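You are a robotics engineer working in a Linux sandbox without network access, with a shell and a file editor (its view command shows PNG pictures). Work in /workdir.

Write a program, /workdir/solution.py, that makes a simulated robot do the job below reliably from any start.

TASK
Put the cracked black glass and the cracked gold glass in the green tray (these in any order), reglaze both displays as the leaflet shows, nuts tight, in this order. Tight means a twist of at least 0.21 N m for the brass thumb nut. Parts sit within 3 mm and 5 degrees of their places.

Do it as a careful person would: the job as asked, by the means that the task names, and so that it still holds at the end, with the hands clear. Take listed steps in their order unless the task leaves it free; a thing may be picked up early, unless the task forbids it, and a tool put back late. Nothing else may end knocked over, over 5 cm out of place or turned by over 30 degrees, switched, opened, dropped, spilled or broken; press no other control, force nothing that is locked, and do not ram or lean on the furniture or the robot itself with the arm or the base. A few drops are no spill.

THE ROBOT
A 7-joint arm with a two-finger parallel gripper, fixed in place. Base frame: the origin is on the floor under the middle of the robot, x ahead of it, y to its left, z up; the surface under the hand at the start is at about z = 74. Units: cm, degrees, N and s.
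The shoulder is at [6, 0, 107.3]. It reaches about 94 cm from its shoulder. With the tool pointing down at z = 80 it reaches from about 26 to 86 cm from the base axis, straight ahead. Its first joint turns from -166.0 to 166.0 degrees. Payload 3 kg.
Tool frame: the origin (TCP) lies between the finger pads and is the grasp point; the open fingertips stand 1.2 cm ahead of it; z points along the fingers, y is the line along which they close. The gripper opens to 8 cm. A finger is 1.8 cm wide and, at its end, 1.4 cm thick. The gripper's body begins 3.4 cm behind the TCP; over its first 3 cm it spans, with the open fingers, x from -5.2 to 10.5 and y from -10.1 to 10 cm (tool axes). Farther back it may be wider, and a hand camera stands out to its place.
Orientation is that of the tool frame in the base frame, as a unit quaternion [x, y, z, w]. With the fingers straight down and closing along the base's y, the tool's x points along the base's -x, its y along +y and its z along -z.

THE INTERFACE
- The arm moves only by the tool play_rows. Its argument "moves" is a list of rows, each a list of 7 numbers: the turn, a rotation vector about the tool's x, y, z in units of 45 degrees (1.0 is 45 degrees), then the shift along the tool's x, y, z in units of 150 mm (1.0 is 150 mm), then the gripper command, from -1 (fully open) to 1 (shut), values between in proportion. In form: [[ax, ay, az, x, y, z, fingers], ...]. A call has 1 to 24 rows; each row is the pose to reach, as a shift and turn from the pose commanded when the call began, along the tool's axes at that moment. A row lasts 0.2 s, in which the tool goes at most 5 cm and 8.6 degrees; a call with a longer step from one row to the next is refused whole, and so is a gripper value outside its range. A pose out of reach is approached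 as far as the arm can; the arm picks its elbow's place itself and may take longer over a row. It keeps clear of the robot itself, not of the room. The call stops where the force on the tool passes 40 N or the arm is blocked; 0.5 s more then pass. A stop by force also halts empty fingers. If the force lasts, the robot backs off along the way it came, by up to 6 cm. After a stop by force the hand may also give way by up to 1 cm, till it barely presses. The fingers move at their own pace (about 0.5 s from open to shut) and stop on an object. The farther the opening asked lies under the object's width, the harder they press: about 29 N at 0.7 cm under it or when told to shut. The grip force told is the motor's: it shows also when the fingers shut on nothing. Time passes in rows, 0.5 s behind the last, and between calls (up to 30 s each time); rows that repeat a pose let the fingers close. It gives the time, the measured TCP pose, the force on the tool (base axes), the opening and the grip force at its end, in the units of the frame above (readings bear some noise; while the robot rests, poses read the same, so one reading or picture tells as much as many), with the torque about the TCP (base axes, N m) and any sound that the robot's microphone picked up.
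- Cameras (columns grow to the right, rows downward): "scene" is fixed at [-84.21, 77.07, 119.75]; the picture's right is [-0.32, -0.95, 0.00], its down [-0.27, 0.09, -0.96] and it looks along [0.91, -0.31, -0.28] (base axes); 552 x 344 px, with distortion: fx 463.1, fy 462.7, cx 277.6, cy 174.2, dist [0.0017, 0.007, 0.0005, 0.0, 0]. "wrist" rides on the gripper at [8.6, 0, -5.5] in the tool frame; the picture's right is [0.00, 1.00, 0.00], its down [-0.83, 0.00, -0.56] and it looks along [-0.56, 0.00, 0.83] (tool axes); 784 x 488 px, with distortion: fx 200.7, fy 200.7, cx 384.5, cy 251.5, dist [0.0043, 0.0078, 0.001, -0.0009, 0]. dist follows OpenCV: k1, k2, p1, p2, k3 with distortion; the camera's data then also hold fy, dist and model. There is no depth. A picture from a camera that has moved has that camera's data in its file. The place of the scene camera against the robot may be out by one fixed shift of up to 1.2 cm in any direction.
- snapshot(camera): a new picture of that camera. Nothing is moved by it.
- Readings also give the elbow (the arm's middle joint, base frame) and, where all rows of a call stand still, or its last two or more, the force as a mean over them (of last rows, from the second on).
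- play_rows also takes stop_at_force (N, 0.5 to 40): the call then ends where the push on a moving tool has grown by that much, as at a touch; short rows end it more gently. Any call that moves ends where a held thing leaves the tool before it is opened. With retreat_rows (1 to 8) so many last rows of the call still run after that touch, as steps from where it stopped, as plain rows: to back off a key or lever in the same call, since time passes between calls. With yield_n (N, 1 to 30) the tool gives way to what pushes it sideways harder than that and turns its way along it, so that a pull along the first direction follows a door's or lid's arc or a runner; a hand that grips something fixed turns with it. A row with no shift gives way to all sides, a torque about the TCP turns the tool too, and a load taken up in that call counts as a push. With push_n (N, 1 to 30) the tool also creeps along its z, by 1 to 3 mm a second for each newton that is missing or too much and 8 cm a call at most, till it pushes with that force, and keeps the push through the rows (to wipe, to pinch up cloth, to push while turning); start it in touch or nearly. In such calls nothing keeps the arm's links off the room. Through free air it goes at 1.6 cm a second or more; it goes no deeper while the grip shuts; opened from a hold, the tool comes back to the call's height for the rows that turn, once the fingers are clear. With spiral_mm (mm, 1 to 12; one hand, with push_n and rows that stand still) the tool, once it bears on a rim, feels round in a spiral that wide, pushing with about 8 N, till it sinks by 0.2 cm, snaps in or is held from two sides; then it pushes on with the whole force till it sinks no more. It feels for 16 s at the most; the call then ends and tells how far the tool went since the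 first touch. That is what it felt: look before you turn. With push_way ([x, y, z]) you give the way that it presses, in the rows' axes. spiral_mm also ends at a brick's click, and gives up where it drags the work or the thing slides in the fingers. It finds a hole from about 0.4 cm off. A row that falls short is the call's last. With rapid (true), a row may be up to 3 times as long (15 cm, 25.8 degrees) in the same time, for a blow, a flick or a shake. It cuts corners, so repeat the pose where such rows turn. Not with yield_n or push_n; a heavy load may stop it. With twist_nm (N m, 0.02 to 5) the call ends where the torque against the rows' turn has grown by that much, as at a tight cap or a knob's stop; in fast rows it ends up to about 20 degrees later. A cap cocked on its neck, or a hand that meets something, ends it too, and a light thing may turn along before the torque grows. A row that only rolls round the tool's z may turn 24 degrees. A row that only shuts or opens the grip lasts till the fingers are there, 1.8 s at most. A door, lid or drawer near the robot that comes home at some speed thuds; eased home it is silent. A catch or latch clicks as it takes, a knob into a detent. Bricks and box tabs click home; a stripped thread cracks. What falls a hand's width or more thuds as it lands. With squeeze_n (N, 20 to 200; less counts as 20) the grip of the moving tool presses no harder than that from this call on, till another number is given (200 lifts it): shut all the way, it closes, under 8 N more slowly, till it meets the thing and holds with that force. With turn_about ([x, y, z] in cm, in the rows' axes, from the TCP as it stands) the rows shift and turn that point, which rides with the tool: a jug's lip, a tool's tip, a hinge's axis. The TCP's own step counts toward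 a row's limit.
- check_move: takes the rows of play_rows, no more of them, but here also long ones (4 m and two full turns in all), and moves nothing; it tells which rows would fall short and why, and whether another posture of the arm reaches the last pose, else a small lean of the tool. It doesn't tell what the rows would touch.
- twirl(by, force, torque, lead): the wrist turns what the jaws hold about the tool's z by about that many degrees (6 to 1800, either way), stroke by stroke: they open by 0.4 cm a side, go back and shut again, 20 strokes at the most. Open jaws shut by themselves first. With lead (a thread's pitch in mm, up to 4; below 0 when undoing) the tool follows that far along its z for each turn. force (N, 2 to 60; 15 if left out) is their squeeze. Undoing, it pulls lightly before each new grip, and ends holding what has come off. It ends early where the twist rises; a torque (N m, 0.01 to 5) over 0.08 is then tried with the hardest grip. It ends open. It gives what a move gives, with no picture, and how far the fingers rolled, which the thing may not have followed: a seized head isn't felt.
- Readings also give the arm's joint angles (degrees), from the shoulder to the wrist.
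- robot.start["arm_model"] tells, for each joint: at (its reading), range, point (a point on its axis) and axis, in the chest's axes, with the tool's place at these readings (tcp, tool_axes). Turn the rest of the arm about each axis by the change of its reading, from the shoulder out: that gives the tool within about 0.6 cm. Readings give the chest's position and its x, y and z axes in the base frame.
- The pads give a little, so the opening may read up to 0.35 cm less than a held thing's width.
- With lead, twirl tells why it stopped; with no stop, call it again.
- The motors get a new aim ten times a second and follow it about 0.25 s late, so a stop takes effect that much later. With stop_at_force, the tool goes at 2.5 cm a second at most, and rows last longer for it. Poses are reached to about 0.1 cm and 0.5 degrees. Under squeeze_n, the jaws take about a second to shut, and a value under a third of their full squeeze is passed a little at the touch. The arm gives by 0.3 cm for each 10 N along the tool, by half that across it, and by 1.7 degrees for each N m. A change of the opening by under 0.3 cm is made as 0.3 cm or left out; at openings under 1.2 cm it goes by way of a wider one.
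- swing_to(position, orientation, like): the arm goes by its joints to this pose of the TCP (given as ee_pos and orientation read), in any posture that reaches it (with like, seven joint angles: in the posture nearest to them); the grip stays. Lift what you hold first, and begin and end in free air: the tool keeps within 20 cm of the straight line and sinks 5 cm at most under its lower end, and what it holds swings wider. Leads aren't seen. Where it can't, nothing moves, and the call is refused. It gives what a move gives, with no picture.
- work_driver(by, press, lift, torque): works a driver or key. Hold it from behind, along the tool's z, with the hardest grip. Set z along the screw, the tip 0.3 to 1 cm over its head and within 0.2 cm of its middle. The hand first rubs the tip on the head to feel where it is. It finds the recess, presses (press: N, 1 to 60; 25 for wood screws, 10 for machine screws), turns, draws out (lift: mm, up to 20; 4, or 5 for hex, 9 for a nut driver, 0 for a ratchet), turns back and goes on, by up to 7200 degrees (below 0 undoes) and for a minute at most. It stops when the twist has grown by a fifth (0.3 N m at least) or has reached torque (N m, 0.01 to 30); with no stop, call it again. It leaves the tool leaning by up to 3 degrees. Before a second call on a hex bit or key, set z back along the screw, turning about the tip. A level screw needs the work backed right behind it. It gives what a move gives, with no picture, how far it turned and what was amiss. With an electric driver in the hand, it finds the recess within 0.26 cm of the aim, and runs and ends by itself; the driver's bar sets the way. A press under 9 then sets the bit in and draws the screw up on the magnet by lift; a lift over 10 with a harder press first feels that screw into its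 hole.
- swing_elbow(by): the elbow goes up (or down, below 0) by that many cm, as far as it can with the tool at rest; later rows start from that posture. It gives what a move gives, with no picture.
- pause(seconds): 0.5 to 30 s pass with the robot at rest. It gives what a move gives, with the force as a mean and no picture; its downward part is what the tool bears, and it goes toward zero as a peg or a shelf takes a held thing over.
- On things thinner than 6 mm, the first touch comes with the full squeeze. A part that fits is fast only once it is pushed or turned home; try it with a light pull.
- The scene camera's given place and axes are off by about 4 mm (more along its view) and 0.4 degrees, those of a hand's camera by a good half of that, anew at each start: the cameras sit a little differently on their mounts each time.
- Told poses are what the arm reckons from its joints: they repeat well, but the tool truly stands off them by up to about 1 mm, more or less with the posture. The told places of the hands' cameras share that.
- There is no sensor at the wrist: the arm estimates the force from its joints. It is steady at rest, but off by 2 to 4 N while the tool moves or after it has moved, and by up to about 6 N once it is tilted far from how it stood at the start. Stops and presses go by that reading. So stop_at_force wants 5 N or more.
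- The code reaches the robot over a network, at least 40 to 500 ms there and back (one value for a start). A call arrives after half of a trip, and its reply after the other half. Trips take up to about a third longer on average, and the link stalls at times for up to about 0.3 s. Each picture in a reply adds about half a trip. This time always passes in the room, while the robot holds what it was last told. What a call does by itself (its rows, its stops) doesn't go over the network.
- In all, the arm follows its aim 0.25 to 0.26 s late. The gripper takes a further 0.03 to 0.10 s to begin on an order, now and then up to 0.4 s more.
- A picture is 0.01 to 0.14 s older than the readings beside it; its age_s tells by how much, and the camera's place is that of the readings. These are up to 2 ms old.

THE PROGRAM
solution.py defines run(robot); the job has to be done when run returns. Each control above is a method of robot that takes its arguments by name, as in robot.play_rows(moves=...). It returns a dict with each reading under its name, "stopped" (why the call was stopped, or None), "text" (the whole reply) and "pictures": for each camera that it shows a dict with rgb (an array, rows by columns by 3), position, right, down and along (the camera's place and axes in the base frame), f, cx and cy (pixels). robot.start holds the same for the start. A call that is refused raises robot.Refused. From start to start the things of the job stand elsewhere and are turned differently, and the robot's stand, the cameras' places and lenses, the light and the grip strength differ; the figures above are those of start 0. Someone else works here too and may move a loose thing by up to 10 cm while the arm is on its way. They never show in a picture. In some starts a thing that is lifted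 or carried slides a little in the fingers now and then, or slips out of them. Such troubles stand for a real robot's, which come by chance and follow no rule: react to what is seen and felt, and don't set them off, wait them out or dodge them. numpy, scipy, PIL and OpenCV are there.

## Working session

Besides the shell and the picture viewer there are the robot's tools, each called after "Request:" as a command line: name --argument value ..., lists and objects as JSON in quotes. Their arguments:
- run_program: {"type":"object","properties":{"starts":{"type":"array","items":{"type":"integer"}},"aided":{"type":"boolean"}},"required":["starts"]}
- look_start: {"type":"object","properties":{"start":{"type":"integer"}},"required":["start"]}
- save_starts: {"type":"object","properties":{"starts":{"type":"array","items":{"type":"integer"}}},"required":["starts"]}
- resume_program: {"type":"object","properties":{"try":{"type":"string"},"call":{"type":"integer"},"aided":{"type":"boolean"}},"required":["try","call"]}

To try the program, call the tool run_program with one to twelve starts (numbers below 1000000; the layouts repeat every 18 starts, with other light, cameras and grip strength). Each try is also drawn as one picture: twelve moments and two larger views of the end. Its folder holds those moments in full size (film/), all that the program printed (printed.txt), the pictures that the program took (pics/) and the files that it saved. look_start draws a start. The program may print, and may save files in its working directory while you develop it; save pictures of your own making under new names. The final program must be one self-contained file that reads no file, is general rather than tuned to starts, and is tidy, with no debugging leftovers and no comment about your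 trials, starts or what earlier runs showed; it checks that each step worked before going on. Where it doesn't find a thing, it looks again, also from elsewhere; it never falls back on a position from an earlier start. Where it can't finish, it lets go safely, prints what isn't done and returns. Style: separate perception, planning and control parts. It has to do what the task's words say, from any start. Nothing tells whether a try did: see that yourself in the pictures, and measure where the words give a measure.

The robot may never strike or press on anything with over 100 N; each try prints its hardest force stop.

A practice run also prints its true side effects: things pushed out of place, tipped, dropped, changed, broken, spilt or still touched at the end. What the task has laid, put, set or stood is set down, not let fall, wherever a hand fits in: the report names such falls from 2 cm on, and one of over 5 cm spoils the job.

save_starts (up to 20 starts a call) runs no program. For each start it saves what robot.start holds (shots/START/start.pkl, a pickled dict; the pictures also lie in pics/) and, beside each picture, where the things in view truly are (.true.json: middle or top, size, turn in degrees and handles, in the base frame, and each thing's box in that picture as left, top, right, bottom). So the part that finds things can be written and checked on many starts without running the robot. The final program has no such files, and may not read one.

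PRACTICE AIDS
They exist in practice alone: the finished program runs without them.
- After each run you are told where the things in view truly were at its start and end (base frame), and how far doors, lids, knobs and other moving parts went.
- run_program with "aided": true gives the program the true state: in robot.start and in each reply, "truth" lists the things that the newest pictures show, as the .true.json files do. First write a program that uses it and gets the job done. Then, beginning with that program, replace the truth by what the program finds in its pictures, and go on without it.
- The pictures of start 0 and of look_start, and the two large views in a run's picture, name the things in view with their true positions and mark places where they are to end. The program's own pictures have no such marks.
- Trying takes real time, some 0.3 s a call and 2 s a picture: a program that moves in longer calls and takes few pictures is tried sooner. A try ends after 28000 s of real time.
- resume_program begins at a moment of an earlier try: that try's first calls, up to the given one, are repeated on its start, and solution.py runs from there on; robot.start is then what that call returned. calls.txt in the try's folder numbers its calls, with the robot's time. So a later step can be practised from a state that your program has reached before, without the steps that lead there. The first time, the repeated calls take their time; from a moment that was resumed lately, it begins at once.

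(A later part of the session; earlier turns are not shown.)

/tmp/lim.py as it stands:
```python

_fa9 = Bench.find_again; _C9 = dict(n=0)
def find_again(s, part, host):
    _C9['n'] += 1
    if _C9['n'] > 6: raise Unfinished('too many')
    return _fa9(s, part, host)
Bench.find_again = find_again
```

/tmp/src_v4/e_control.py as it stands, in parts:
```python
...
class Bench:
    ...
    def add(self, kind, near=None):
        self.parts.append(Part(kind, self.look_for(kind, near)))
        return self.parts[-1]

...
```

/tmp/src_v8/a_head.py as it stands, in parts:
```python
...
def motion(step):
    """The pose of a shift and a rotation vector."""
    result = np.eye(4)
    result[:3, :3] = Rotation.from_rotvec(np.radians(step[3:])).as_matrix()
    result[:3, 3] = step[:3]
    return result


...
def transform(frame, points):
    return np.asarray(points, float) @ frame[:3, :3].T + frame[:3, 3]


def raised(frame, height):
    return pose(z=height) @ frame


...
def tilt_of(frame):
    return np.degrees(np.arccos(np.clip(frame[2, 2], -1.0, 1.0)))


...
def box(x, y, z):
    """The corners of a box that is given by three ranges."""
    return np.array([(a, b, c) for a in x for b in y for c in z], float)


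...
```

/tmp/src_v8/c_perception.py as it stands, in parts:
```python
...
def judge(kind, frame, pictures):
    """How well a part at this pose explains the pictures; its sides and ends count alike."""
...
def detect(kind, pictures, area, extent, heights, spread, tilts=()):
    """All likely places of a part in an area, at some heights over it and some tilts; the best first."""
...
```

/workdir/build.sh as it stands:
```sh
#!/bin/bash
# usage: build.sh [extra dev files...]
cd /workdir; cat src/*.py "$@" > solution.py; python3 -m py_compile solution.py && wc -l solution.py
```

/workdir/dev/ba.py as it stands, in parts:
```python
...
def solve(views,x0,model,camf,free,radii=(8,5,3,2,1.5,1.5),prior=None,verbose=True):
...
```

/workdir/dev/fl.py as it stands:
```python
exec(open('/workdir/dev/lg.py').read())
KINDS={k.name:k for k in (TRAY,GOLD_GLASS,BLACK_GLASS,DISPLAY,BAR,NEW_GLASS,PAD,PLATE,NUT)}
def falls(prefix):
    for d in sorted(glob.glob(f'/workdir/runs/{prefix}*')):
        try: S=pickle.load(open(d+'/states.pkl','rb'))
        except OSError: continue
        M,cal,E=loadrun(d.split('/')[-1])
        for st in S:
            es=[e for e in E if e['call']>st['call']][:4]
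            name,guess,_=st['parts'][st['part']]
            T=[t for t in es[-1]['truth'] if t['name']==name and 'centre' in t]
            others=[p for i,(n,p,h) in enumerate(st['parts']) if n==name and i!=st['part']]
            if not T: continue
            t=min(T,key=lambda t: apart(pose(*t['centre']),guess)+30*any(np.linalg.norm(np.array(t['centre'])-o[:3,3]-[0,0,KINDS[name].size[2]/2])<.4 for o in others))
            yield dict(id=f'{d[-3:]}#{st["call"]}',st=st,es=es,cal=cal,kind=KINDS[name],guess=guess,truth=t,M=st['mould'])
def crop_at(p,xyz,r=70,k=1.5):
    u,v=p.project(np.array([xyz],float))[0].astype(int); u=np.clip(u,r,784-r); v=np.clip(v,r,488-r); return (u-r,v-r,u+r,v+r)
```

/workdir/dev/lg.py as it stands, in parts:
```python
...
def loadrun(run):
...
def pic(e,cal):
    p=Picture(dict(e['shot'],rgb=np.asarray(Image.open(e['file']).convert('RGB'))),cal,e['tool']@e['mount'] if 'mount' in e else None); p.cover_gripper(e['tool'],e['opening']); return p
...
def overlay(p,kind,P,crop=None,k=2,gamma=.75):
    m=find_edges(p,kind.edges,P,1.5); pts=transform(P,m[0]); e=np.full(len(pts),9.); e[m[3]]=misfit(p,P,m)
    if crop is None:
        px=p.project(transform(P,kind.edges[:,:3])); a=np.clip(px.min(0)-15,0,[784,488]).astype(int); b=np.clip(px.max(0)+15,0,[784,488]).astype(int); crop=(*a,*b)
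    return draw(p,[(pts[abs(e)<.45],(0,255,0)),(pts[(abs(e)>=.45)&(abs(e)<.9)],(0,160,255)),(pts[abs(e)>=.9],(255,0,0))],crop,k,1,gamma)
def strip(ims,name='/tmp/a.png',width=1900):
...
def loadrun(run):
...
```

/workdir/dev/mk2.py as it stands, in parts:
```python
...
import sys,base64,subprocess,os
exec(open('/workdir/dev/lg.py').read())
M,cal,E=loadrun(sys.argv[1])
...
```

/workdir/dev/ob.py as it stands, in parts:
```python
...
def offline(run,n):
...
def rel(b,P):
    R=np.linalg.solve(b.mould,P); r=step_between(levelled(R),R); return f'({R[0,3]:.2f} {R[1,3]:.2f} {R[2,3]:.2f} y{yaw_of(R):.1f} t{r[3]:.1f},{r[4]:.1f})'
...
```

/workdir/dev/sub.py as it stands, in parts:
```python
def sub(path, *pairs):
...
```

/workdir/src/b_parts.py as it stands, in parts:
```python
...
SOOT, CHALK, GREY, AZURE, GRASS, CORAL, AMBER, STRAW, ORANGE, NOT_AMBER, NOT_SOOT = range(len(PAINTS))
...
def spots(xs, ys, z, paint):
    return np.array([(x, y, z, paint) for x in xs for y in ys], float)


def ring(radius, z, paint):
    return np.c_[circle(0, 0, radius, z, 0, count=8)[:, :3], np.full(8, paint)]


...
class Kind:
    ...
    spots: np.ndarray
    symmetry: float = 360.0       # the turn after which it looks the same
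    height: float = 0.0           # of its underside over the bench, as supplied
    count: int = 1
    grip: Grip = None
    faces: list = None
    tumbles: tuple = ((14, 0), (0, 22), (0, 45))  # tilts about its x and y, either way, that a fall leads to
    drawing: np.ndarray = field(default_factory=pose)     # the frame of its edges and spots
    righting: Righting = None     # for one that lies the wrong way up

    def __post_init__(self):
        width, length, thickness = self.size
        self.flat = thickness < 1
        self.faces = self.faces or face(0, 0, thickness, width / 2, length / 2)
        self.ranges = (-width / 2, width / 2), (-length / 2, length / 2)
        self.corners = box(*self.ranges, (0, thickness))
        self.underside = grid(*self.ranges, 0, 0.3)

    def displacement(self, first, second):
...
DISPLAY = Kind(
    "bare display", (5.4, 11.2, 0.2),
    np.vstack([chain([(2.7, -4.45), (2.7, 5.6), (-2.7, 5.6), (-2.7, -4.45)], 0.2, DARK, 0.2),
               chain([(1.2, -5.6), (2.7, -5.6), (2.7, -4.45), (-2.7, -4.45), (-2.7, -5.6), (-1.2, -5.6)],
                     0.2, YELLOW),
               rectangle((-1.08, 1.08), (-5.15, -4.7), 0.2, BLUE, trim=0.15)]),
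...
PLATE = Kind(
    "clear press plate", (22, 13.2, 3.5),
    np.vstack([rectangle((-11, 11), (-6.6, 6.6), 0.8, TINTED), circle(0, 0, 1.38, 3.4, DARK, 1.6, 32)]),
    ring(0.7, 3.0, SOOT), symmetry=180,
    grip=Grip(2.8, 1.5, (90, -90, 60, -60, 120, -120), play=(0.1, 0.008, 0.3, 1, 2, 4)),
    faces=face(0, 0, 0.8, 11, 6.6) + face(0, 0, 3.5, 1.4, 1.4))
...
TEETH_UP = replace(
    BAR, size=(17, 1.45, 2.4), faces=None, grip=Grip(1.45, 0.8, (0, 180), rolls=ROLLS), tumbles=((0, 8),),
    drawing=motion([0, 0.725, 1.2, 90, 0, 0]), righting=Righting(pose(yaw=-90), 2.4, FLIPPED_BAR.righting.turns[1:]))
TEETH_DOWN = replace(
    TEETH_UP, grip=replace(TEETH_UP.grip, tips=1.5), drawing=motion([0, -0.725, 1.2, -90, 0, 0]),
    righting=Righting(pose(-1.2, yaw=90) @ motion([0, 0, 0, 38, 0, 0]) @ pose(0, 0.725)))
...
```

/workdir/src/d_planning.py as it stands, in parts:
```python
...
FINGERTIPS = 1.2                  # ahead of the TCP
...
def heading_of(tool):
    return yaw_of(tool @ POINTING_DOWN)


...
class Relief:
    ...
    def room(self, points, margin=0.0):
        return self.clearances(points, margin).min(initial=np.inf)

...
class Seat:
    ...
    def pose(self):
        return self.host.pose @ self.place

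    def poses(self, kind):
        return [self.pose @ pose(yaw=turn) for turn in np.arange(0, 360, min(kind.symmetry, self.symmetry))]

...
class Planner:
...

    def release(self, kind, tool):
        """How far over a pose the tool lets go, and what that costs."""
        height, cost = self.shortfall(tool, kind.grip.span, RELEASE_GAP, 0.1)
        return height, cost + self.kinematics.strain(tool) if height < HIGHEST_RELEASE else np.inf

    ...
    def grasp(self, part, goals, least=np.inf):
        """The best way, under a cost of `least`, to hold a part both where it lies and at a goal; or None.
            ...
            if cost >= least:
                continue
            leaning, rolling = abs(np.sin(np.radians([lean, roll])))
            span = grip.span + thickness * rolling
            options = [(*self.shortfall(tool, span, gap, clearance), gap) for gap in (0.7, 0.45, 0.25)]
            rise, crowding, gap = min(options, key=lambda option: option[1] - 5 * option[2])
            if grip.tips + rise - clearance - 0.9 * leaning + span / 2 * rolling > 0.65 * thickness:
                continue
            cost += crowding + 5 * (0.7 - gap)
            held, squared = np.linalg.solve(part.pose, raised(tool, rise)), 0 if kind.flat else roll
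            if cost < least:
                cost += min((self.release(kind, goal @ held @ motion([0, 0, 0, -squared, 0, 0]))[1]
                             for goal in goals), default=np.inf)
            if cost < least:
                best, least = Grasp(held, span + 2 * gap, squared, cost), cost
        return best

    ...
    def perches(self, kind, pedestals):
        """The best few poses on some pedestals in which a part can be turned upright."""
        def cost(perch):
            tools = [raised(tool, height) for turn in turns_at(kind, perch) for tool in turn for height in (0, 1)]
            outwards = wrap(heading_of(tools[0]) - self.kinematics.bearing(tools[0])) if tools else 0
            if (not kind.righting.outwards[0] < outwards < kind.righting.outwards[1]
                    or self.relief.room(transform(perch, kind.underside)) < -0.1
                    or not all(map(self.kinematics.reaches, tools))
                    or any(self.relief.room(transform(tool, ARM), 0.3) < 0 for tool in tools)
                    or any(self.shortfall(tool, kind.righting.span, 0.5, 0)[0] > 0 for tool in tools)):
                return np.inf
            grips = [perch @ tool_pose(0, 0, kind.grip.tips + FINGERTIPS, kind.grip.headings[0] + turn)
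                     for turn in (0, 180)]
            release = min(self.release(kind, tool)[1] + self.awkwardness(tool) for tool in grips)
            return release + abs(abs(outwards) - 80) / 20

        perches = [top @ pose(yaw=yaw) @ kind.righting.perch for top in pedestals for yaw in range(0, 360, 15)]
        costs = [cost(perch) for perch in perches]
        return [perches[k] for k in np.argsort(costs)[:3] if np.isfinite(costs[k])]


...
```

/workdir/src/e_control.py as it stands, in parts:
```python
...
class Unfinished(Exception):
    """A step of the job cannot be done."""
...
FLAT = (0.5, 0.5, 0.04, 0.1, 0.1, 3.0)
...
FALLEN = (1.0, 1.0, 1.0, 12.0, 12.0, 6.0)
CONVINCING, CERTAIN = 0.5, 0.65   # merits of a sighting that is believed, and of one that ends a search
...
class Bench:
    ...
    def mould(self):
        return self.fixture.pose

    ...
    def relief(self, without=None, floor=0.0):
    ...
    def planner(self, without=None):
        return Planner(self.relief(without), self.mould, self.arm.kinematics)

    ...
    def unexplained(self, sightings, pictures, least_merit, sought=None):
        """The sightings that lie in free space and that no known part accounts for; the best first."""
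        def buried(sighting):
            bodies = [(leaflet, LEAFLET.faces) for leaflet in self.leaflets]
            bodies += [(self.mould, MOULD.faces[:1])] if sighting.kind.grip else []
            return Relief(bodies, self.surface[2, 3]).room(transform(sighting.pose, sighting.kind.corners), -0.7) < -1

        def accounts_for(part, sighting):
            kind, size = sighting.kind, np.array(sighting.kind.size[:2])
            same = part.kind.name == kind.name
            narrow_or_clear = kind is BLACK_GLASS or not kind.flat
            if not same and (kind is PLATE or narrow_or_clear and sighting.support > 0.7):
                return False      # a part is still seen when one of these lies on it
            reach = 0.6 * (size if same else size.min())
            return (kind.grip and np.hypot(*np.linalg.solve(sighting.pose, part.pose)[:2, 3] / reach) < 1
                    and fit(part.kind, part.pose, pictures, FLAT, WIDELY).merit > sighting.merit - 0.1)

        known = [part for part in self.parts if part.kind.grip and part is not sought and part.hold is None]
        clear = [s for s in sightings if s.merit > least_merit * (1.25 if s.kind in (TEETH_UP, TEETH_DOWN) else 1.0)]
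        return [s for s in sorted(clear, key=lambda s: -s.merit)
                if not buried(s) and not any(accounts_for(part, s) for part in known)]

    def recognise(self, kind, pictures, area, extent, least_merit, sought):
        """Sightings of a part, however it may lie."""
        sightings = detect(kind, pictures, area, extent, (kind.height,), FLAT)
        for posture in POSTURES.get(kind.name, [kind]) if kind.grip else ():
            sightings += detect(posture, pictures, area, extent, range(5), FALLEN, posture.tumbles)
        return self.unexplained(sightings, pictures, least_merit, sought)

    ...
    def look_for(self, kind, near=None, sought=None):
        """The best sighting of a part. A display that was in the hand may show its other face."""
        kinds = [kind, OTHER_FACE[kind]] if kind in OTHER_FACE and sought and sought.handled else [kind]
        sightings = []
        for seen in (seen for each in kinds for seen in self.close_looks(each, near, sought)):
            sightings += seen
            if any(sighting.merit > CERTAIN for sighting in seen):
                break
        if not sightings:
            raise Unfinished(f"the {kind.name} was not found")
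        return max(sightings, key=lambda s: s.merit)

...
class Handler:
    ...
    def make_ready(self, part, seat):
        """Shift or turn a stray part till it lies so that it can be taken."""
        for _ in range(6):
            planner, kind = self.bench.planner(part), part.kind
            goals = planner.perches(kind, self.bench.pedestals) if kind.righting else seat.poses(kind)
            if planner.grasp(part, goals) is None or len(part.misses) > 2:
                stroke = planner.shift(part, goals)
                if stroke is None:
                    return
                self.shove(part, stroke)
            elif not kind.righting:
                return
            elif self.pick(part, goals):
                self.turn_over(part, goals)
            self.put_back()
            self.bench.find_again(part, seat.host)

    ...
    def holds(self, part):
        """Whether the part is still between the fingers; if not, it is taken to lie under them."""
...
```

```bash
cd /workdir; python3 - <<'E'
exec(open('dev/sub.py').read())
sub('src/d_planning.py',
("for top in pedestals for yaw in range(0, 360, 15)]","for top in pedestals for yaw in range(0, 360, 5)]"),
("""            cost += crowding + 5 * (0.7 - gap)
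""","""            cost += crowding + 5 * (0.7 - gap) + 30 * (part.handled and self.pinches(raised(tool, rise), span))
"""),
("""    def release(self, kind, tool):
""","""    def pinches(self, tool, span):
        \"\"\"Whether fingers that shut on a part may take hold of another that lies under it.\"\"\"
        pads = box(np.linspace(-0.9, 0.9, 5), (0.5 - span / 2, span / 2 - 0.5), (FINGERTIPS,))
        return self.relief.room(transform(tool, pads)) < -0.25

    def release(self, kind, tool):
"""))
sub('src/e_control.py',
("""            if planner.grasp(part, goals) is None or len(part.misses) > 2:
""","""            if not goals:
                raise Unfinished(f"there is no room to turn the {kind.name} over")
            if planner.grasp(part, goals) is None or len(part.misses) > 2:
"""))
E
cat > /tmp/p3.py <<'E'
exec(open('dev/ob.py').read())
b,part,seat=offline('097_start1823',1)
print(part.kind.name, rel(b,part.pose),[rel(b,p.pose) for p in b.parts if p.kind is DISPLAY])
D=[p for p in b.parts if p.kind is DISPLAY][1]; D.pose=b.mould@pose(-28.15,-12.0,0.5,-6.1)
part.handled=True
for x,y,yaw in ((-27.64,-8.41,-173.8),(-27.64,-8.41,6.2),(-28.0,-10.4,-6),(-28.0,-10.4,4),(-28.0,-10.4,14),(-27.5,-10.,-6),(-28.0,-13,4),(-28.0,-12,6)):
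    part.pose=b.mould@pose(x,y,0.7,yaw); pl=b.planner(part); g=pl.grasp(part,seat.poses(part.kind))
    print(x,y,yaw, g and (transform(g.tool,(0,0,1.2)), heading_of(g.tool), 180-tilt_of(g.tool), g.cost, pl.pinches(part.pose@g.tool,5.8)))
E
python3 /tmp/p3.py
```

```text
cracked black glass (-27.83 -10.40 0.70 y-6.1 t0.0,0.0) ['(-18.86 -12.96 0.50 y-6.0 t0.0,0.0)', '(-28.00 -11.99 0.50 y-6.1 t0.0,0.0)']
-27.64 -8.41 -173.8 (array([ 0. , -2.8, -0.8]), np.float64(-89.99999999999999), np.float64(0.0), np.float64(19.947784544920907), np.False_)
-27.64 -8.41 6.2 (array([ 0. ,  2.8, -0.8]), np.float64(89.99999999999999), np.float64(0.0), np.float64(19.947784544920907), np.False_)
-28.0 -10.4 -6 (array([ 0. ,  5.5, -0.8]), np.float64(89.99999999999999), np.float64(0.0), np.float64(30.006411099051185), np.False_)
-28.0 -10.4 4 (array([ 0. ,  2. , -0.2]), np.float64(89.99999999999999), np.float64(0.0), np.float64(18.92989187640655), np.False_)
-28.0 -10.4 14 (array([ 0. ,  0. , -0.2]), np.float64(89.99999999999999), np.float64(0.0), np.float64(17.79081467672031), np.False_)
-27.5 -10.0 -6 (array([ 0. ,  0. , -0.2]), np.float64(89.99999999999999), np.float64(0.0), np.float64(17.855954937525034), np.False_)
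-28.0 -13 4 (array([ 0. ,  0. , -0.2]), np.float64(89.99999999999999), np.float64(0.0), np.float64(18.55637468567573), np.False_)
-28.0 -12 6 (array([ 0. ,  0. , -0.2]), np.float64(89.99999999999999), np.float64(0.0), np.float64(18.315040115548296), np.False_)
```

```bash
cd /workdir; sed -i 's|(0.5 - span / 2, span / 2 - 0.5)|(0.3 - span / 2, span / 2 - 0.3)|' src/d_planning.py; python3 /tmp/p3.py; cat /tmp/v2.py; grep -n "^ *[0-9]* " runs/097_start1820/calls.txt | sed -n '500,504p' | cut -c1-200
```

```text
cracked black glass (-27.83 -10.40 0.70 y-6.1 t0.0,0.0) ['(-18.86 -12.96 0.50 y-6.0 t0.0,0.0)', '(-28.00 -11.99 0.50 y-6.1 t0.0,0.0)']
-27.64 -8.41 -173.8 (array([ 0. , -2.8, -0.8]), np.float64(-89.99999999999999), np.float64(0.0), np.float64(19.947784544920907), np.False_)
-27.64 -8.41 6.2 (array([ 0. ,  2.8, -0.8]), np.float64(89.99999999999999), np.float64(0.0), np.float64(19.947784544920907), np.False_)
-28.0 -10.4 -6 (array([ 0. ,  0. , -0.8]), np.float64(89.99999999999999), np.float64(0.0), np.float64(18.16480934067515), np.False_)
-28.0 -10.4 4 (array([ 0. ,  2. , -0.2]), np.float64(89.99999999999999), np.float64(0.0), np.float64(18.92989187640655), np.False_)
-28.0 -10.4 14 (array([ 0. ,  0. , -0.2]), np.float64(89.99999999999999), np.float64(0.0), np.float64(17.79081467672031), np.False_)
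-27.5 -10.0 -6 (array([ 0. ,  0. , -0.2]), np.float64(89.99999999999999), np.float64(0.0), np.float64(17.855954937525034), np.False_)
-28.0 -13 4 (array([ 0. ,  0. , -0.2]), np.float64(89.99999999999999), np.float64(0.0), np.float64(18.55637468567573), np.False_)
-28.0 -12 6 (array([ 0. ,  0. , -0.2]), np.float64(89.99999999999999), np.float64(0.0), np.float64(18.315040115548296), np.False_)
exec(open('/workdir/dev/ob.py').read())
def show(run,n,at,tilt):
    b,part,seat=offline(run,n); part.pose=b.mould@pose(*at)@motion([0,0,0,*tilt,0]); part.pose=b.settled(part)[0]
    t=time.time(); pl=b.planner(part); k=pl.shift(part,seat.poses(part.kind))
    print(run[-4:],part.kind.name,k and (rel(b,k.tool@POINTING_DOWN),k.shift@b.mould[:2,:2],'drag' if k.bearing else 'push',k.frees,rel(b,pl.relief.bed(part.kind,pose(*k.shift*(1-.5/np.linalg.norm(k.shift)))@part.pose))),round(time.time()-t,1))
show('096_start1823',8,(-35.89,-8.41,-.74,174.8),(.3,-29.4))
show('096_start1820',8,(-35.27,-11.34,-.52,5.7),(1.3,31.7))
show('090_start803',3,(-12.31,0.04,0.08,4.2),(-.3,-43.8))
show('095_start804',1,(-35.85,-7.41,-.51,-6.2),(.8,-29.6))
import re
for run in ('096_start1809','096_start1813','096_start1814','096_start1816','096_start1823','096_start1825','096_start1815'):
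    n=-1; L=open(f'/workdir/runs/{run}/trace.txt').read().split('\n'); seen=set()
    for i,l in enumerate(L):
        if re.match(r'\w[\w ]+ at \(',l): n+=1
        if 'taken as' in l and 'drag plan' in L[i+1] and n not in seen and 'FLIPPED' not in l:
            g=[float(x) for x in re.findall(r'-?[\d.]+',l)]
            if np.hypot(*g[4:6])>8: seen.add(n); print('   was',l[11:],L[i+2][-16:]); show(run,n,g[:4],g[4:6])
500:500 890.9 s play_rows
501:501 892.0 s play_rows
502:502 893.4 s play_rows
503:503 894.8 s play_rows
504:504 894.9 s snapshot
```

```bash
cd /workdir; python3 dev/mk2.py 097_start1828 10 1 /tmp/lim.py
```

```text
2100 solution.py
['tray', 'glass', 'glass', 'pad', 'pad', 'glass', 'display', 'bar', 'bar', 'nut', 'nut', 'plate', 'glass', 'display'] 6 2
```

Request:
resume_program --try "097_start1828" --call 499 --aided true

```text
start 1828: the program ran to its end; ended at 1088 s after 66 calls; force stops 1, the hardest at 40 N; side effects: none; picture: runs/098_start1828/film.png
truly, at the start (base frame, cm): cracked black glass middle [61.2, -1.6, 76.8], turned -138.0 degrees; scrap top [70.6, -21.0, 74.4], turned -135.0 degrees; cracked gold glass middle [54.4, -7.8, 76.8], turned -138.0 degrees; bare display middle [60.1, -0.4, 76.6], turned -138.0 degrees; new white glass middle [27.8, -38.1, 76.6], turned -129.0 degrees; orange press pad middle [70.1, 4.7, 76.7], turned -126.0 degrees; black guide bar middle [59.6, -46.6, 74.7], turned 30.0 degrees; bare display middle [53.3, -6.6, 76.6], turned -138.0 degrees; new white glass middle [22.0, -45.2, 76.6], turned -129.0 degrees; orange press pad middle [83.6, -10.9, 76.7], turned -112.0 degrees; black guide bar middle [40.5, -17.4, 74.7], turned 38.0 degrees; clear press plate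 middle [38.0, -59.6, 75.7], turned -114.0 degrees; brass thumb nut middle [14.5, -47.5, 74.7], turned 155.0 degrees; brass thumb nut middle [18.5, -56.3, 74.7], turned -53.0 degrees; bonding mould middle [47.8, -32.1, 76.8], turned -135.0 degrees; new glass rest middle [24.9, -41.6, 75.2], turned -129.0 degrees
truly, at the end (base frame, cm): cracked black glass middle [72.0, -19.7, 74.7], turned -134.0 degrees; scrap top [71.0, -20.7, 74.4], turned -133.0 degrees; cracked gold glass middle [69.9, -21.8, 74.5], turned -134.0 degrees; new white glass middle [50.9, -29.2, 76.9], turned -135.0 degrees; orange press pad middle [50.8, -29.1, 77.2], turned -135.0 degrees; black guide bar middle [52.4, -36.6, 76.7], turned -135.0 degrees; new white glass middle [44.9, -35.1, 76.9], turned -135.0 degrees; orange press pad middle [44.8, -35.1, 77.2], turned -135.0 degrees; black guide bar middle [43.3, -27.6, 76.7], turned 45.0 degrees; clear press plate middle [47.9, -32.1, 79.6], turned -135.0 degrees; brass thumb nut middle [14.5, -47.5, 74.7], turned 155.0 degrees; brass thumb nut middle [18.5, -56.3, 74.7], turned -53.0 degrees; display rest middle [56.7, -3.5, 75.2], turned -138.0 degrees; bonding mould middle [47.8, -32.1, 76.8], turned -135.0 degrees; press pad rest middle [70.1, 4.7, 75.2], turned -126.0 degrees; green tray middle [71.0, -20.7, 75.2], turned -133.0 degrees
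Stopped: the clear press plate was not found. Not done: set the press plate over the studs; put the nuts on the studs; run the nuts down; tighten the nuts.
```

```bash
cd /workdir; cat runs/098*/trace.txt | cut -c1-200; cat > /tmp/p4.py <<'E'
exec(open('dev/ob.py').read())
b,part,seat=offline('097_start1828',10)
M,cal,E=loadrun('098')
print([(e['call'],e['label'][:40]) for e in E][:12])
P=[pic(e,cal) for e in E[2:4]]
ss=detect(PLATE,P,b.surface,(15,15),(0,),FLAT)+detect(PLATE,P,b.surface,(15,15),range(5),FALLEN,PLATE.tumbles)
for s in ss[:5]: print(rel(b,s.pose),round(s.merit,2),round(s.support,2),s.likeness,s.visible)
print('un',[rel(b,s.pose) for s in b.unexplained(ss,P,.3,part)])
P=[pic(e,cal) for e in E[4:7]]
ss=detect(PLATE,P,b.surface,(4,4),range(5),FALLEN,PLATE.tumbles)
for s in ss[:5]: print(rel(b,s.pose),round(s.merit,2),round(s.support,2),s.likeness,s.visible)
strip([overlay(p,PLATE,ss[0].pose) for p in P])
E
python3 /tmp/p4.py
```

```text
start
  locate bonding mould
  #7 locate       (-0.01 0.00 0.00 y0.1 t-0.0,0.0) m0.66 moved 0.01/0.1 err[0.09 0.03]
   same
  LOOK_FOR clear press plate #7
  put_back holding=False
real 150s cpu 48s pictures 29
[(4, 'look<view<views_of'), (7, 'look<view<views_of'), (10, 'look<view<views_of'), (13, 'look<view<views_of'), (16, 'look<view<views_of'), (19, 'look<view<views_of'), (22, 'look<view<views_of'), (24, 'look<view<survey'), (26, 'look<view<survey'), (28, 'look<view<survey'), (30, 'look<view<views_of'), (32, 'look<view<views_of')]
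(-1.52 3.46 -1.99 y-179.9 t-0.0,-0.0) 0.3 0.43 0.375 1.0
(7.45 -6.52 -1.99 y160.1 t-0.0,-0.0) 0.11 0.11 0.9375 0.8333333333333334
(-0.01 0.12 1.83 y-179.6 t0.1,2.4) 0.69 0.69 1.0 1.0
(8.89 6.73 -1.00 y16.5 t-1.8,-46.0) 0.08 0.12 0.3125 1.0
(7.91 -7.01 0.47 y150.7 t-2.3,41.5) 0.08 0.09 0.625 0.7735042735042735
un ['(-0.01 0.12 1.83 y-179.6 t0.1,2.4)']
(0.04 0.10 1.87 y0.5 t-0.4,-2.2) 0.47 0.47 1.0 1.0
```

View /tmp/a.png

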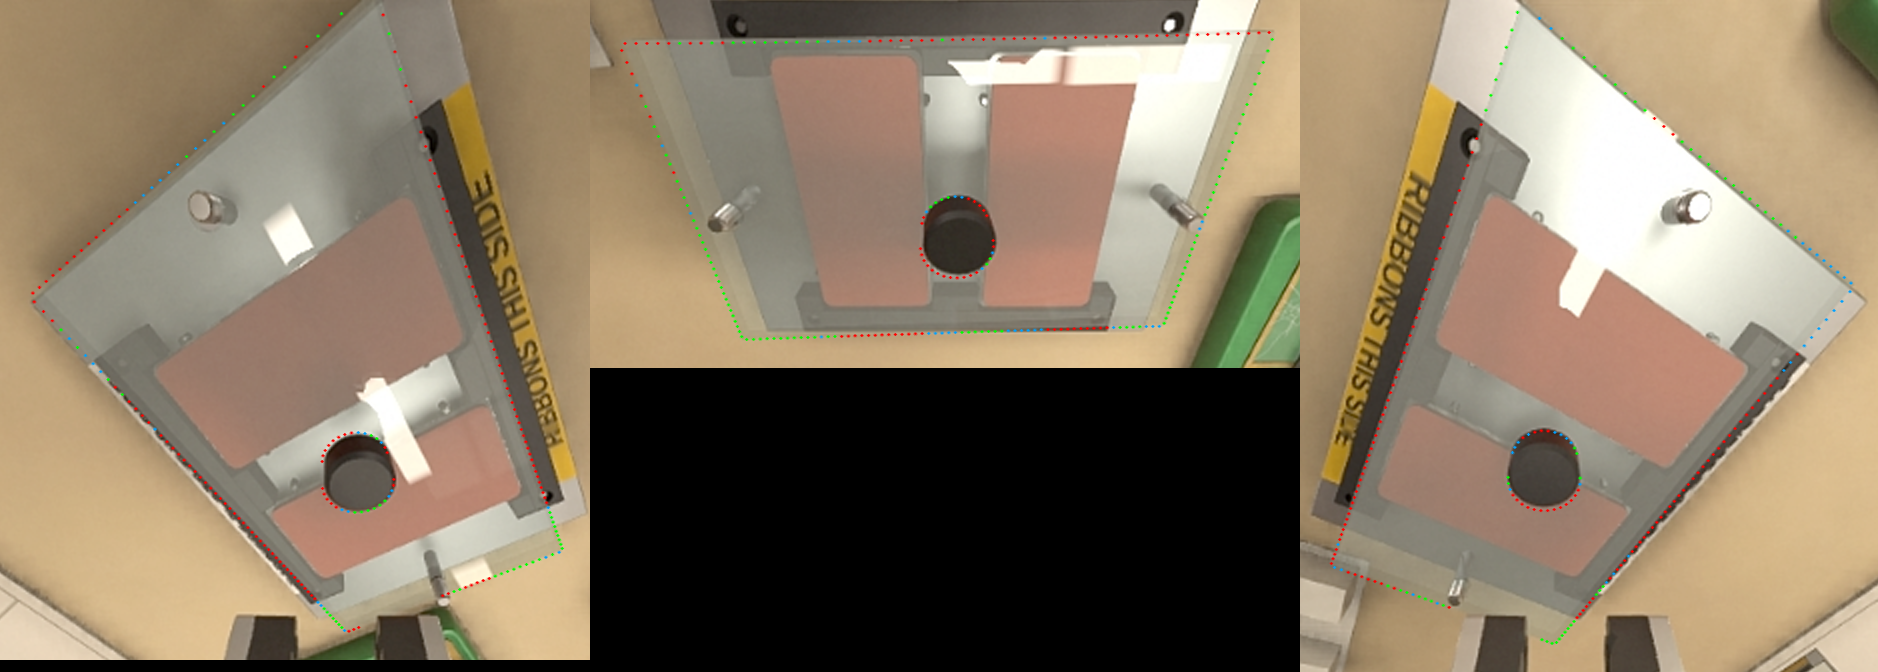

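```bash
cd /workdir; grep -A3 "LOOK_FOR clear" runs/097_start1831/trace.txt | head -5| cut -c1-150; grep "found.*PLATE" runs/*/trace.txt | cut -c1-200; python3 - <<'E'
exec(open('dev/sub.py').read())
sub('src/e_control.py',("""        clear = [s for s in sightings if s.merit > least_merit * (1.25 if s.kind in (TEETH_UP, TEETH_DOWN) else 1.0)]
""","""        clear = [s for s in sightings if s.merit > least_merit * s.kind.doubt]
"""))
sub('src/b_parts.py',("""    righting: Righting = None     # for one that lies the wrong way up
""","""    righting: Righting = None     # for one that lies the wrong way up
    doubt: float = 1.0            # scales the merit that a sighting of it needs
"""),
("""    ring(0.7, 3.0, SOOT), symmetry=180,
""","""    ring(0.7, 3.0, SOOT), symmetry=180, doubt=0.75,
"""),
("""tumbles=((0, 8),),
    drawing=motion([0, 0.725, 1.2, 90, 0, 0]), righting""","""tumbles=((0, 8),),
    doubt=1.25, drawing=motion([0, 0.725, 1.2, 90, 0, 0]),
    righting"""))
E
sed -n '/^TEETH_UP/,/^POSTURES/p' src/b_parts.py
cat > /tmp/p5.py <<'E'
exec(open('dev/ob.py').read())
for run in ('097_start1820','097_start1826','097_start1828','097_start1831'):
    b,part,seat=offline(run,10); M,cal,E=loadrun(run)
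    c=[int(l.split('#')[1]) for l in open(f'runs/{run}/trace.txt') if 'LOOK_FOR clear' in l]
    f=[int(l.split('#')[1].split()[0]) for l in open(f'runs/{run}/trace.txt') if 'LET FALL' in l][-1]
    c=min(x for x in c if x>f); E=[e for e in E if e['call']>c]
    for P,ext,m in (([pic(e,cal) for e in E[:2]],(15,15),.3),([pic(e,cal) for e in E[2:5]],(4,4),.5)):
        print(run[-4:],[(rel(b,s.pose),round(s.merit,2),seat.holds(PLATE,s.pose)) for s in b.recognise(PLATE,P,b.surface,ext,m,part)])
E
python3 /tmp/p5.py
```

```text
  LOOK_FOR clear press plate #595
  #635 SHORT play<travel<go_to degrees)
joints allow a turn about the tool's z of: [60.0, 0.0]
chest position: [-0.0, 0.0, 107.31]
--
runs/096_start1809/trace.txt:   found (12.25 11.12 0.02 y165.8 t17.9,0.1) m0.80 PLATE TRUTH (12.38 11.68 1.65 y165.0) tilt 18
runs/096_start1813/trace.txt:   found (30.91 16.87 -2.00 y90.7 t-0.0,0.0) m0.55 PLATE TRUTH (30.89 16.92 -0.32 y-89.0 ) tilt 0
runs/096_start1813/trace.txt:   found (30.73 24.75 -2.01 y90.7 t-0.4,0.6) m0.57 PLATE TRUTH (30.70 24.72 -0.32 y-89.0 ) tilt 0
runs/096_start1816/trace.txt:   found (31.77 6.17 -1.87 y0.3 t0.2,-0.9) m0.67 PLATE TRUTH (31.80 6.13 -0.41 y0.1) tilt 0
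runs/096_start1816/trace.txt:   found (15.54 2.40 1.66 y0.9 t0.3,19.8) m0.74 PLATE TRUTH (16.18 2.34 3.29 y1.1) tilt 20
runs/096_start1818/trace.txt:   found (11.73 11.46 -0.03 y168.1 t18.0,0.1) m0.82 PLATE TRUTH (11.84 11.99 1.74 y-12.1) tilt 18
runs/096_start1818/trace.txt:   found (11.56 12.43 -0.19 y164.5 t16.2,0.1) m0.85 PLATE TRUTH (11.77 12.91 1.54 y-16.1) tilt 16
runs/096_start1825/trace.txt:   found (25.09 10.42 -2.01 y104.4 t-0.7,0.1) m0.79 PLATE TRUTH (25.02 10.45 -0.35 y-75.9 ) tilt 0
runs/097_start1826/trace.txt:   found (30.64 19.23 -1.99 y154.6 t-0.0,0.0) m0.59 PLATE TRUTH (30.61 19.23 -0.30 y-26.0) tilt 0
runs/097_start1831/trace.txt:   found (7.33 -28.64 -2.68 y-0.1 t0.4,0.1) m0.73 PLATE TRUTH (-0.01 -0.10 3.13 y0.1) tilt 0
runs/097_start1831/trace.txt:   found (10.01 -29.03 -1.27 y-0.5 t-0.5,-2.1) m0.64 PLATE TRUTH (-0.01 -0.10 3.13 y0.1) tilt 0
runs/097_start1831/trace.txt:   found (7.27 -28.66 -2.66 y-0.0 t0.3,0.5) m0.73 PLATE TRUTH (-0.01 -0.10 3.13 y0.1) tilt 0
runs/097_start1831/trace.txt:   found (11.58 -28.80 -2.28 y0.4 t0.4,1.9) m0.65 PLATE TRUTH (-0.01 -0.10 3.13 y0.1) tilt 0
TEETH_UP = replace(
    BAR, size=(17, 1.45, 2.4), faces=None, grip=Grip(1.45, 0.8, (0, 180), rolls=ROLLS), tumbles=((0, 8),),
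    doubt=1.25, drawing=motion([0, 0.725, 1.2, 90, 0, 0]),
    righting=Righting(pose(yaw=-90), 2.4, FLIPPED_BAR.righting.turns[1:]))
TEETH_DOWN = replace(
    TEETH_UP, grip=replace(TEETH_UP.grip, tips=1.5), drawing=motion([0, -0.725, 1.2, -90, 0, 0]),
    righting=Righting(pose(-1.2, yaw=90) @ motion([0, 0, 0, 38, 0, 0]) @ pose(0, 0.725)))
POSTURES = {NUT.name: (NUT, FLIPPED_NUT), BAR.name: (BAR, TEETH_UP, TEETH_DOWN)}
1820 [('(0.00 0.11 1.48 y-180.0 t-1.7,-0.0)', np.float64(0.62), np.True_)]
1820 [('(0.05 0.18 1.39 y-179.5 t-2.2,-0.7)', np.float64(0.61), np.True_)]
1826 [('(-0.04 0.08 1.49 y179.9 t-0.8,0.0)', np.float64(0.73), np.True_)]
1826 [('(-0.08 0.12 1.37 y179.7 t-1.9,-0.0)', np.float64(0.5), np.True_)]
1828 [('(-0.02 0.10 1.81 y-179.5 t0.1,2.6)', np.float64(0.73), np.False_)]
1828 [('(0.03 0.10 1.86 y0.5 t-0.2,-2.5)', np.float64(0.55), np.False_)]
1831 [('(-0.03 0.11 1.45 y-179.8 t-3.2,-1.1)', np.float64(0.61), np.False_)]
1831 [('(0.09 0.16 1.34 y-179.1 t-2.9,-1.2)', np.float64(0.64), np.False_)]
```

```bash
cd /workdir; python3 - <<'E'
exec(open('dev/sub.py').read())
sub('src/e_control.py',("sighting.merit > CERTAIN for sighting in seen","sighting.merit > CERTAIN * sighting.kind.doubt for sighting in seen"))
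exec(open('dev/lg.py').read())
M,cal,E=loadrun('097_start1831')
P=M@pose(7.33,-28.64,-2.68)
E=[e for e in E if 600<e['call']<700]
S=[(judge(PLATE,P,[pic(e,cal)]).merit,i) for i,e in enumerate(E)]
S.sort(reverse=True); print(S[:4])
strip([overlay(pic(E[i],cal),PLATE,P,crop=(0,0,784,488),k=1) for m,i in S[:2]])
E
```

```text
[(np.float64(0.7654487468592956), 19), (np.float64(0.747279463417154), 18), (np.float64(0.73338519975379), 20), (np.float64(0.25726525287015833), 15)]
```

View /tmp/a.png

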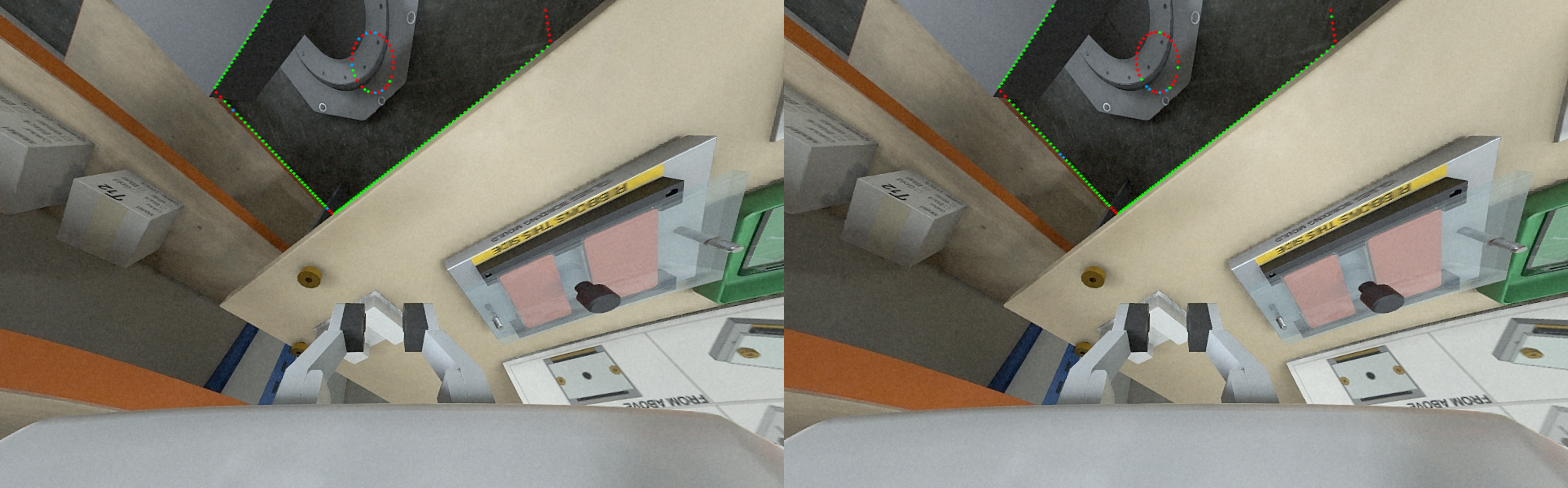

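```bash
cd /workdir; python3 - <<'E'
exec(open('dev/sub.py').read())
sub('src/b_parts.py',("""    ring(0.7, 3.0, SOOT), symmetry=180, doubt=0.75,
""","""    np.vstack([ring(0.7, 3.0, SOOT), spots((-8, -5, 5, 8), (-3, 3), 0.8, NOT_SOOT)]), symmetry=180, doubt=0.75,
"""))
E
cat > /tmp/p6.py <<'E'
exec(open('dev/ob.py').read())
from multiprocessing import Pool
def f(run):
    M,cal,E=loadrun(run); P=[pic(e,cal) for e in E[10:16] if abs(e['tool'][2,3]-M[2,3]-24)<1][:3]
    old=replace(PLATE,spots=PLATE.spots[:8]); out=run[-4:]
    for k in (old,PLATE):
        ss=detect(k,P,M@pose(z=-2),(54,33),(0,),FLAT); out+=' | '+' '.join(f'{s.merit:.2f}/{s.likeness:.2f}@{np.linalg.solve(M,s.pose)[:2,3].round()}' for s in ss[:2])
    return out
runs=[d.split('/')[-1] for d in sorted(glob.glob('runs/09[67]_*')+glob.glob('runs/089_*'))]
with Pool(4) as p: print(*p.map(f,runs),sep='\n')
E
nproc; time python3 /tmp/p6.py; python3 /tmp/p5.py
```

```text
2
1806 | 0.59/1.00@[26.  8.] 0.22/1.00@[49.  2.] | 0.58/0.98@[26.  8.] 0.27/0.90@[ 6. 14.]
1808 | 0.66/1.00@[28. 15.] 0.30/1.00@[48.  2.] | 0.65/0.98@[28. 15.] 0.22/0.92@[ -1. -15.]
1816 | 0.61/1.00@[27.  9.] 0.22/1.00@[49.  2.] | 0.60/0.98@[27.  9.] 0.17/1.00@[-29. -11.]
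1824 | 0.65/1.00@[26.  8.] 0.24/1.00@[49.  2.] | 0.65/0.98@[26.  8.] 0.22/0.85@[  1. -15.]
1852 | 0.56/1.00@[27.  9.] 0.24/1.00@[49.  2.] | 0.56/0.98@[27.  9.] 0.21/0.78@[49.  2.]
1878 | 0.65/1.00@[26.  8.] 0.22/1.00@[49.  2.] | 0.65/0.98@[26.  8.] 0.20/0.81@[49.  2.]
1880 | 0.53/1.00@[28. 15.] 0.25/1.00@[-29. -10.] | 0.53/0.98@[28. 15.] 0.25/1.00@[-29. -10.]
1898 | 0.55/1.00@[28. 15.] 0.25/1.00@[49.  2.] | 0.54/0.98@[28. 15.] 0.23/0.74@[-29. -10.]
1962 | 0.65/1.00@[29. 13.] 0.21/1.00@[49.  2.] | 0.65/0.98@[29. 13.] 0.19/0.78@[49.  2.]
t700 | 0.66/1.00@[27.  9.] 0.26/1.00@[-30. -14.] | 0.65/0.98@[27.  9.] 0.23/0.62@[ 0. -4.]
1809 | 0.70/1.00@[29.  8.] 0.25/0.94@[-28. -11.] | 0.69/0.98@[29.  8.] 0.28/0.91@[ 0. 13.]
1812 | 0.60/1.00@[26. 13.] 0.37/1.00@[-30. -10.] | 0.59/0.98@[26. 13.] 0.37/1.00@[-30. -10.]
1813 | 0.62/1.00@[31. 17.] 0.32/1.00@[  5. -23.] | 0.62/1.00@[31. 17.] 0.26/0.87@[ 0. 12.]
1814 | 0.62/0.92@[26. 14.] 0.26/0.81@[49.  2.] | 0.63/0.93@[26. 14.] 0.25/0.80@[-19.  -9.]
1815 | 0.66/1.00@[28. 10.] 0.29/1.00@[-28. -10.] | 0.66/1.00@[28. 10.] 0.29/0.97@[-28. -10.]
1816 | 0.65/1.00@[27.  9.] 0.21/1.00@[49.  2.] | 0.64/0.98@[27.  9.] 0.19/0.75@[49.  2.]
1817 | 0.66/1.00@[26. 10.] 0.25/0.56@[-28. -11.] | 0.66/1.00@[26. 10.] 0.29/0.60@[ 0. -4.]
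1818 | 0.73/1.00@[29. 13.] 0.23/1.00@[49.  2.] | 0.72/0.98@[29. 13.] 0.26/1.00@[ 8. 14.]
1820 | 0.69/1.00@[29. 13.] 0.26/1.00@[49.  2.] | 0.69/1.00@[29. 13.] 0.30/0.74@[-27. -11.]
1822 | 0.54/1.00@[30. 12.] 0.23/0.75@[-29. -10.] | 0.54/0.98@[30. 12.] 0.25/0.88@[-29. -10.]
1823 | 0.69/1.00@[33. 14.] 0.26/0.94@[-27. -12.] | 0.69/1.00@[33. 14.] 0.26/0.94@[-27. -12.]
1825 | 0.76/1.00@[26. 11.] 0.24/1.00@[49.  2.] | 0.76/1.00@[26. 11.] 0.28/0.94@[-27.  -6.]
1817 | 0.64/1.00@[26. 10.] 0.23/0.56@[-28. -11.] | 0.64/1.00@[26. 10.] 0.32/0.74@[-28. -11.]
1820 | 0.67/1.00@[29. 14.] 0.27/1.00@[49.  2.] | 0.67/1.00@[29. 14.] 0.28/0.74@[-27. -11.]
1822 | 0.55/1.00@[30. 12.] 0.25/0.75@[-29. -11.] | 0.55/0.98@[30. 12.] 0.27/0.89@[-29. -11.]
1823 | 0.71/1.00@[33. 14.] 0.24/1.00@[49.  2.] | 0.71/1.00@[33. 14.] 0.23/0.91@[-27. -12.]
1826 | 0.51/1.00@[28. 15.] 0.23/1.00@[49.  2.] | 0.51/0.98@[28. 15.] 0.19/0.89@[-29. -10.]
1828 | 0.83/1.00@[26. 12.] 0.16/0.62@[-29. -11.] | 0.83/1.00@[26. 12.] 0.25/0.85@[ -9. -15.]
1831 | 0.66/1.00@[31. 17.] 0.31/0.88@[ 0. 12.] | 0.66/1.00@[31. 17.] 0.32/0.93@[ 0. 12.]
1833 | 0.76/1.00@[28. 10.] 0.24/1.00@[49.  2.] | 0.76/1.00@[28. 10.] 0.26/0.98@[-0. 12.]
1820 [('(0.00 0.11 1.48 y-180.0 t-1.7,-0.0)', np.float64(0.62), np.True_)]
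1820 [('(0.05 0.18 1.39 y-179.5 t-2.2,-0.7)', np.float64(0.61), np.True_)]
1826 [('(-0.04 0.08 1.49 y179.9 t-0.8,0.0)', np.float64(0.73), np.True_), ('(-13.67 10.23 0.85 y91.5 t1.2,2.1)', np.float64(0.26), np.False_)]
1826 [('(-0.08 0.12 1.37 y179.7 t-1.9,-0.0)', np.float64(0.5), np.True_)]
1828 [('(-0.02 0.10 1.81 y-179.5 t0.1,2.6)', np.float64(0.73), np.False_), ('(-13.91 10.21 0.90 y92.6 t1.6,2.2)', np.float64(0.31), np.False_)]
1828 [('(0.03 0.10 1.86 y0.5 t-0.2,-2.5)', np.float64(0.55), np.False_)]
1831 [('(-0.03 0.11 1.45 y-179.8 t-3.2,-1.1)', np.float64(0.61), np.False_), ('(-14.37 5.29 2.53 y177.0 t-0.7,0.7)', np.float64(0.26), np.False_)]
1831 [('(0.09 0.16 1.34 y-179.1 t-2.9,-1.2)', np.float64(0.64), np.False_)]
real	0m59.740s
user	1m37.119s
sys	0m20.096s
```

```bash
cd /workdir; python3 dev/mk2.py 097_start1828 10 1 /tmp/lim.py
```

```text
2102 solution.py
['tray', 'glass', 'glass', 'pad', 'pad', 'glass', 'display', 'bar', 'bar', 'nut', 'nut', 'plate', 'glass', 'display'] 6 2
```

Request:
resume_program --try "097_start1828" --call 499 --aided true

```text
start 1828: the program ran to its end; ended at 1139 s after 97 calls; force stops 0; side effects: none; picture: runs/099_start1828/film.png
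truly, at the start (base frame, cm): cracked black glass middle [61.2, -1.6, 76.8], turned -138.0 degrees; scrap top [70.6, -21.0, 74.4], turned -135.0 degrees; cracked gold glass middle [54.4, -7.8, 76.8], turned -138.0 degrees; bare display middle [60.1, -0.4, 76.6], turned -138.0 degrees; new white glass middle [27.8, -38.1, 76.6], turned -129.0 degrees; orange press pad middle [70.1, 4.7, 76.7], turned -126.0 degrees; black guide bar middle [59.6, -46.6, 74.7], turned 30.0 degrees; bare display middle [53.3, -6.6, 76.6], turned -138.0 degrees; new white glass middle [22.0, -45.2, 76.6], turned -129.0 degrees; orange press pad middle [83.6, -10.9, 76.7], turned -112.0 degrees; black guide bar middle [40.5, -17.4, 74.7], turned 38.0 degrees; clear press plate middle [38.0, -59.6, 75.7], turned -114.0 degrees; brass thumb nut middle [14.5, -47.5, 74.7], turned 155.0 degrees; brass thumb nut middle [18.5, -56.3, 74.7], turned -53.0 degrees; bonding mould middle [47.8, -32.1, 76.8], turned -135.0 degrees; new glass rest middle [24.9, -41.6, 75.2], turned -129.0 degrees
truly, at the end (base frame, cm): cracked black glass middle [72.0, -19.7, 74.7], turned -134.0 degrees; scrap top [71.0, -20.7, 74.4], turned -133.0 degrees; cracked gold glass middle [69.9, -21.8, 74.5], turned -134.0 degrees; new white glass middle [50.9, -29.2, 76.9], turned -135.0 degrees; orange press pad middle [50.8, -29.1, 77.2], turned -135.0 degrees; black guide bar middle [52.4, -36.6, 76.7], turned -135.0 degrees; new white glass middle [44.9, -35.1, 76.9], turned -135.0 degrees; orange press pad middle [44.8, -35.1, 77.2], turned -135.0 degrees; black guide bar middle [43.3, -27.6, 76.7], turned 45.0 degrees; clear press plate middle [47.8, -32.1, 79.2], turned -135.0 degrees; brass thumb nut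 middle [14.5, -47.5, 74.7], turned 155.0 degrees; brass thumb nut middle [18.5, -56.3, 74.7], turned -53.0 degrees; bonding mould middle [47.8, -32.1, 76.8], turned -135.0 degrees; new glass rest middle [25.0, -41.5, 75.2], turned -129.0 degrees; leaflet middle [72.8, -57.1, 87.3], turned -135.0 degrees; green tray middle [71.0, -20.7, 75.2], turned -133.0 degrees
Stopped: enough. Not done: put the nuts on the studs; run the nuts down; tighten the nuts.
```

```bash
cd /workdir; cat runs/099*/trace.txt | cut -c1-200
```

```text
start
  locate bonding mould
  #7 locate       (-0.00 0.00 -0.04 y0.1 t-0.0,-0.1) m0.66 moved 0.04/0.1 err[0.09 0.02]
   same
  LOOK_FOR clear press plate #7
   found (0.02 0.10 1.86 y0.5 t-0.1,-2.4) m0.49 PLATE TRUTH (0.01 0.03 3.57 y-0.1 ) tilt 3
  review
   MOVED 
   taken as PLATE (0.02 0.10 1.86 y0.5 t-0.1,-2.4)
clear press plate at (0.02 0.10 1.86 y0.5 t-0.1,-2.4) t=1087.4 #65 q3=-7.2
  #68 refresh      (-0.02 0.14 1.78 y0.2 t-0.4,-2.8) m0.66 moved 0.10/0.5 err[ 0.1  -0.06]
  grasp h120 [-0.  -0.   1.5] lean 0 open 4.2
  #75 refresh      (-0.03 0.13 1.81 y0.1 t-0.3,-2.8) m0.67 moved 0.04/0.1 err[ 0.1  -0.04]
  #79 measure_hold (0.07 -0.11 5.64 y0.3 t0.5,0.3) m0.67 moved 0.13/0.9 err[0.05 0.05] hold[0.12 0.01 2.66]
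  #82 measure_hold (-0.03 0.03 3.98 y-0.1 t0.2,0.1) m0.63 moved 0.00/0.0 err[0.02 0.03] hold[0.12 0.01 2.66]
  #87 measure_hold (-0.08 0.09 1.47 y-0.5 t-0.6,-0.2) m0.66 moved 0.12/0.7 err[0.11 0.01] hold[-0.    0.    2.67]
  #90 check        (0.01 0.05 1.47 y0.3 t0.3,0.3) m0.58 moved 0.10/1.3 err[ 0.12 -0.02]
  locate bonding mould
  #94 locate       (0.01 0.03 0.00 y0.0 t0.1,0.0) m0.79 moved 0.03/0.1 err[0.1 0. ]
   same
  put_back holding=False
real 196s cpu 49s pictures 38
```

```bash
cd /workdir; ./build.sh; awk 'length>120{print FILENAME": "FNR}' solution.py; python3 -m pyflakes solution.py 2>&1 | head; python3 - <<'E'
import ast,re
s=open('/workdir/solution.py').read(); t=ast.parse(s)
names=set()
for n in ast.walk(t):
    if isinstance(n,(ast.FunctionDef,ast.ClassDef)): names.add(n.name)
    if isinstance(n,ast.Name) and isinstance(n.ctx,ast.Store): names.add(n.id)
    if isinstance(n,ast.alias): names.add(n.asname or n.name)
print([n for n in names if len(re.findall(r'\b'+n+r'\b',s))<2])
E
rm -rf /tmp/src_v9; cp -r src /tmp/src_v9
```

```text
1967 solution.py
python3.13: No module named pyflakes
['__post_init__']
```

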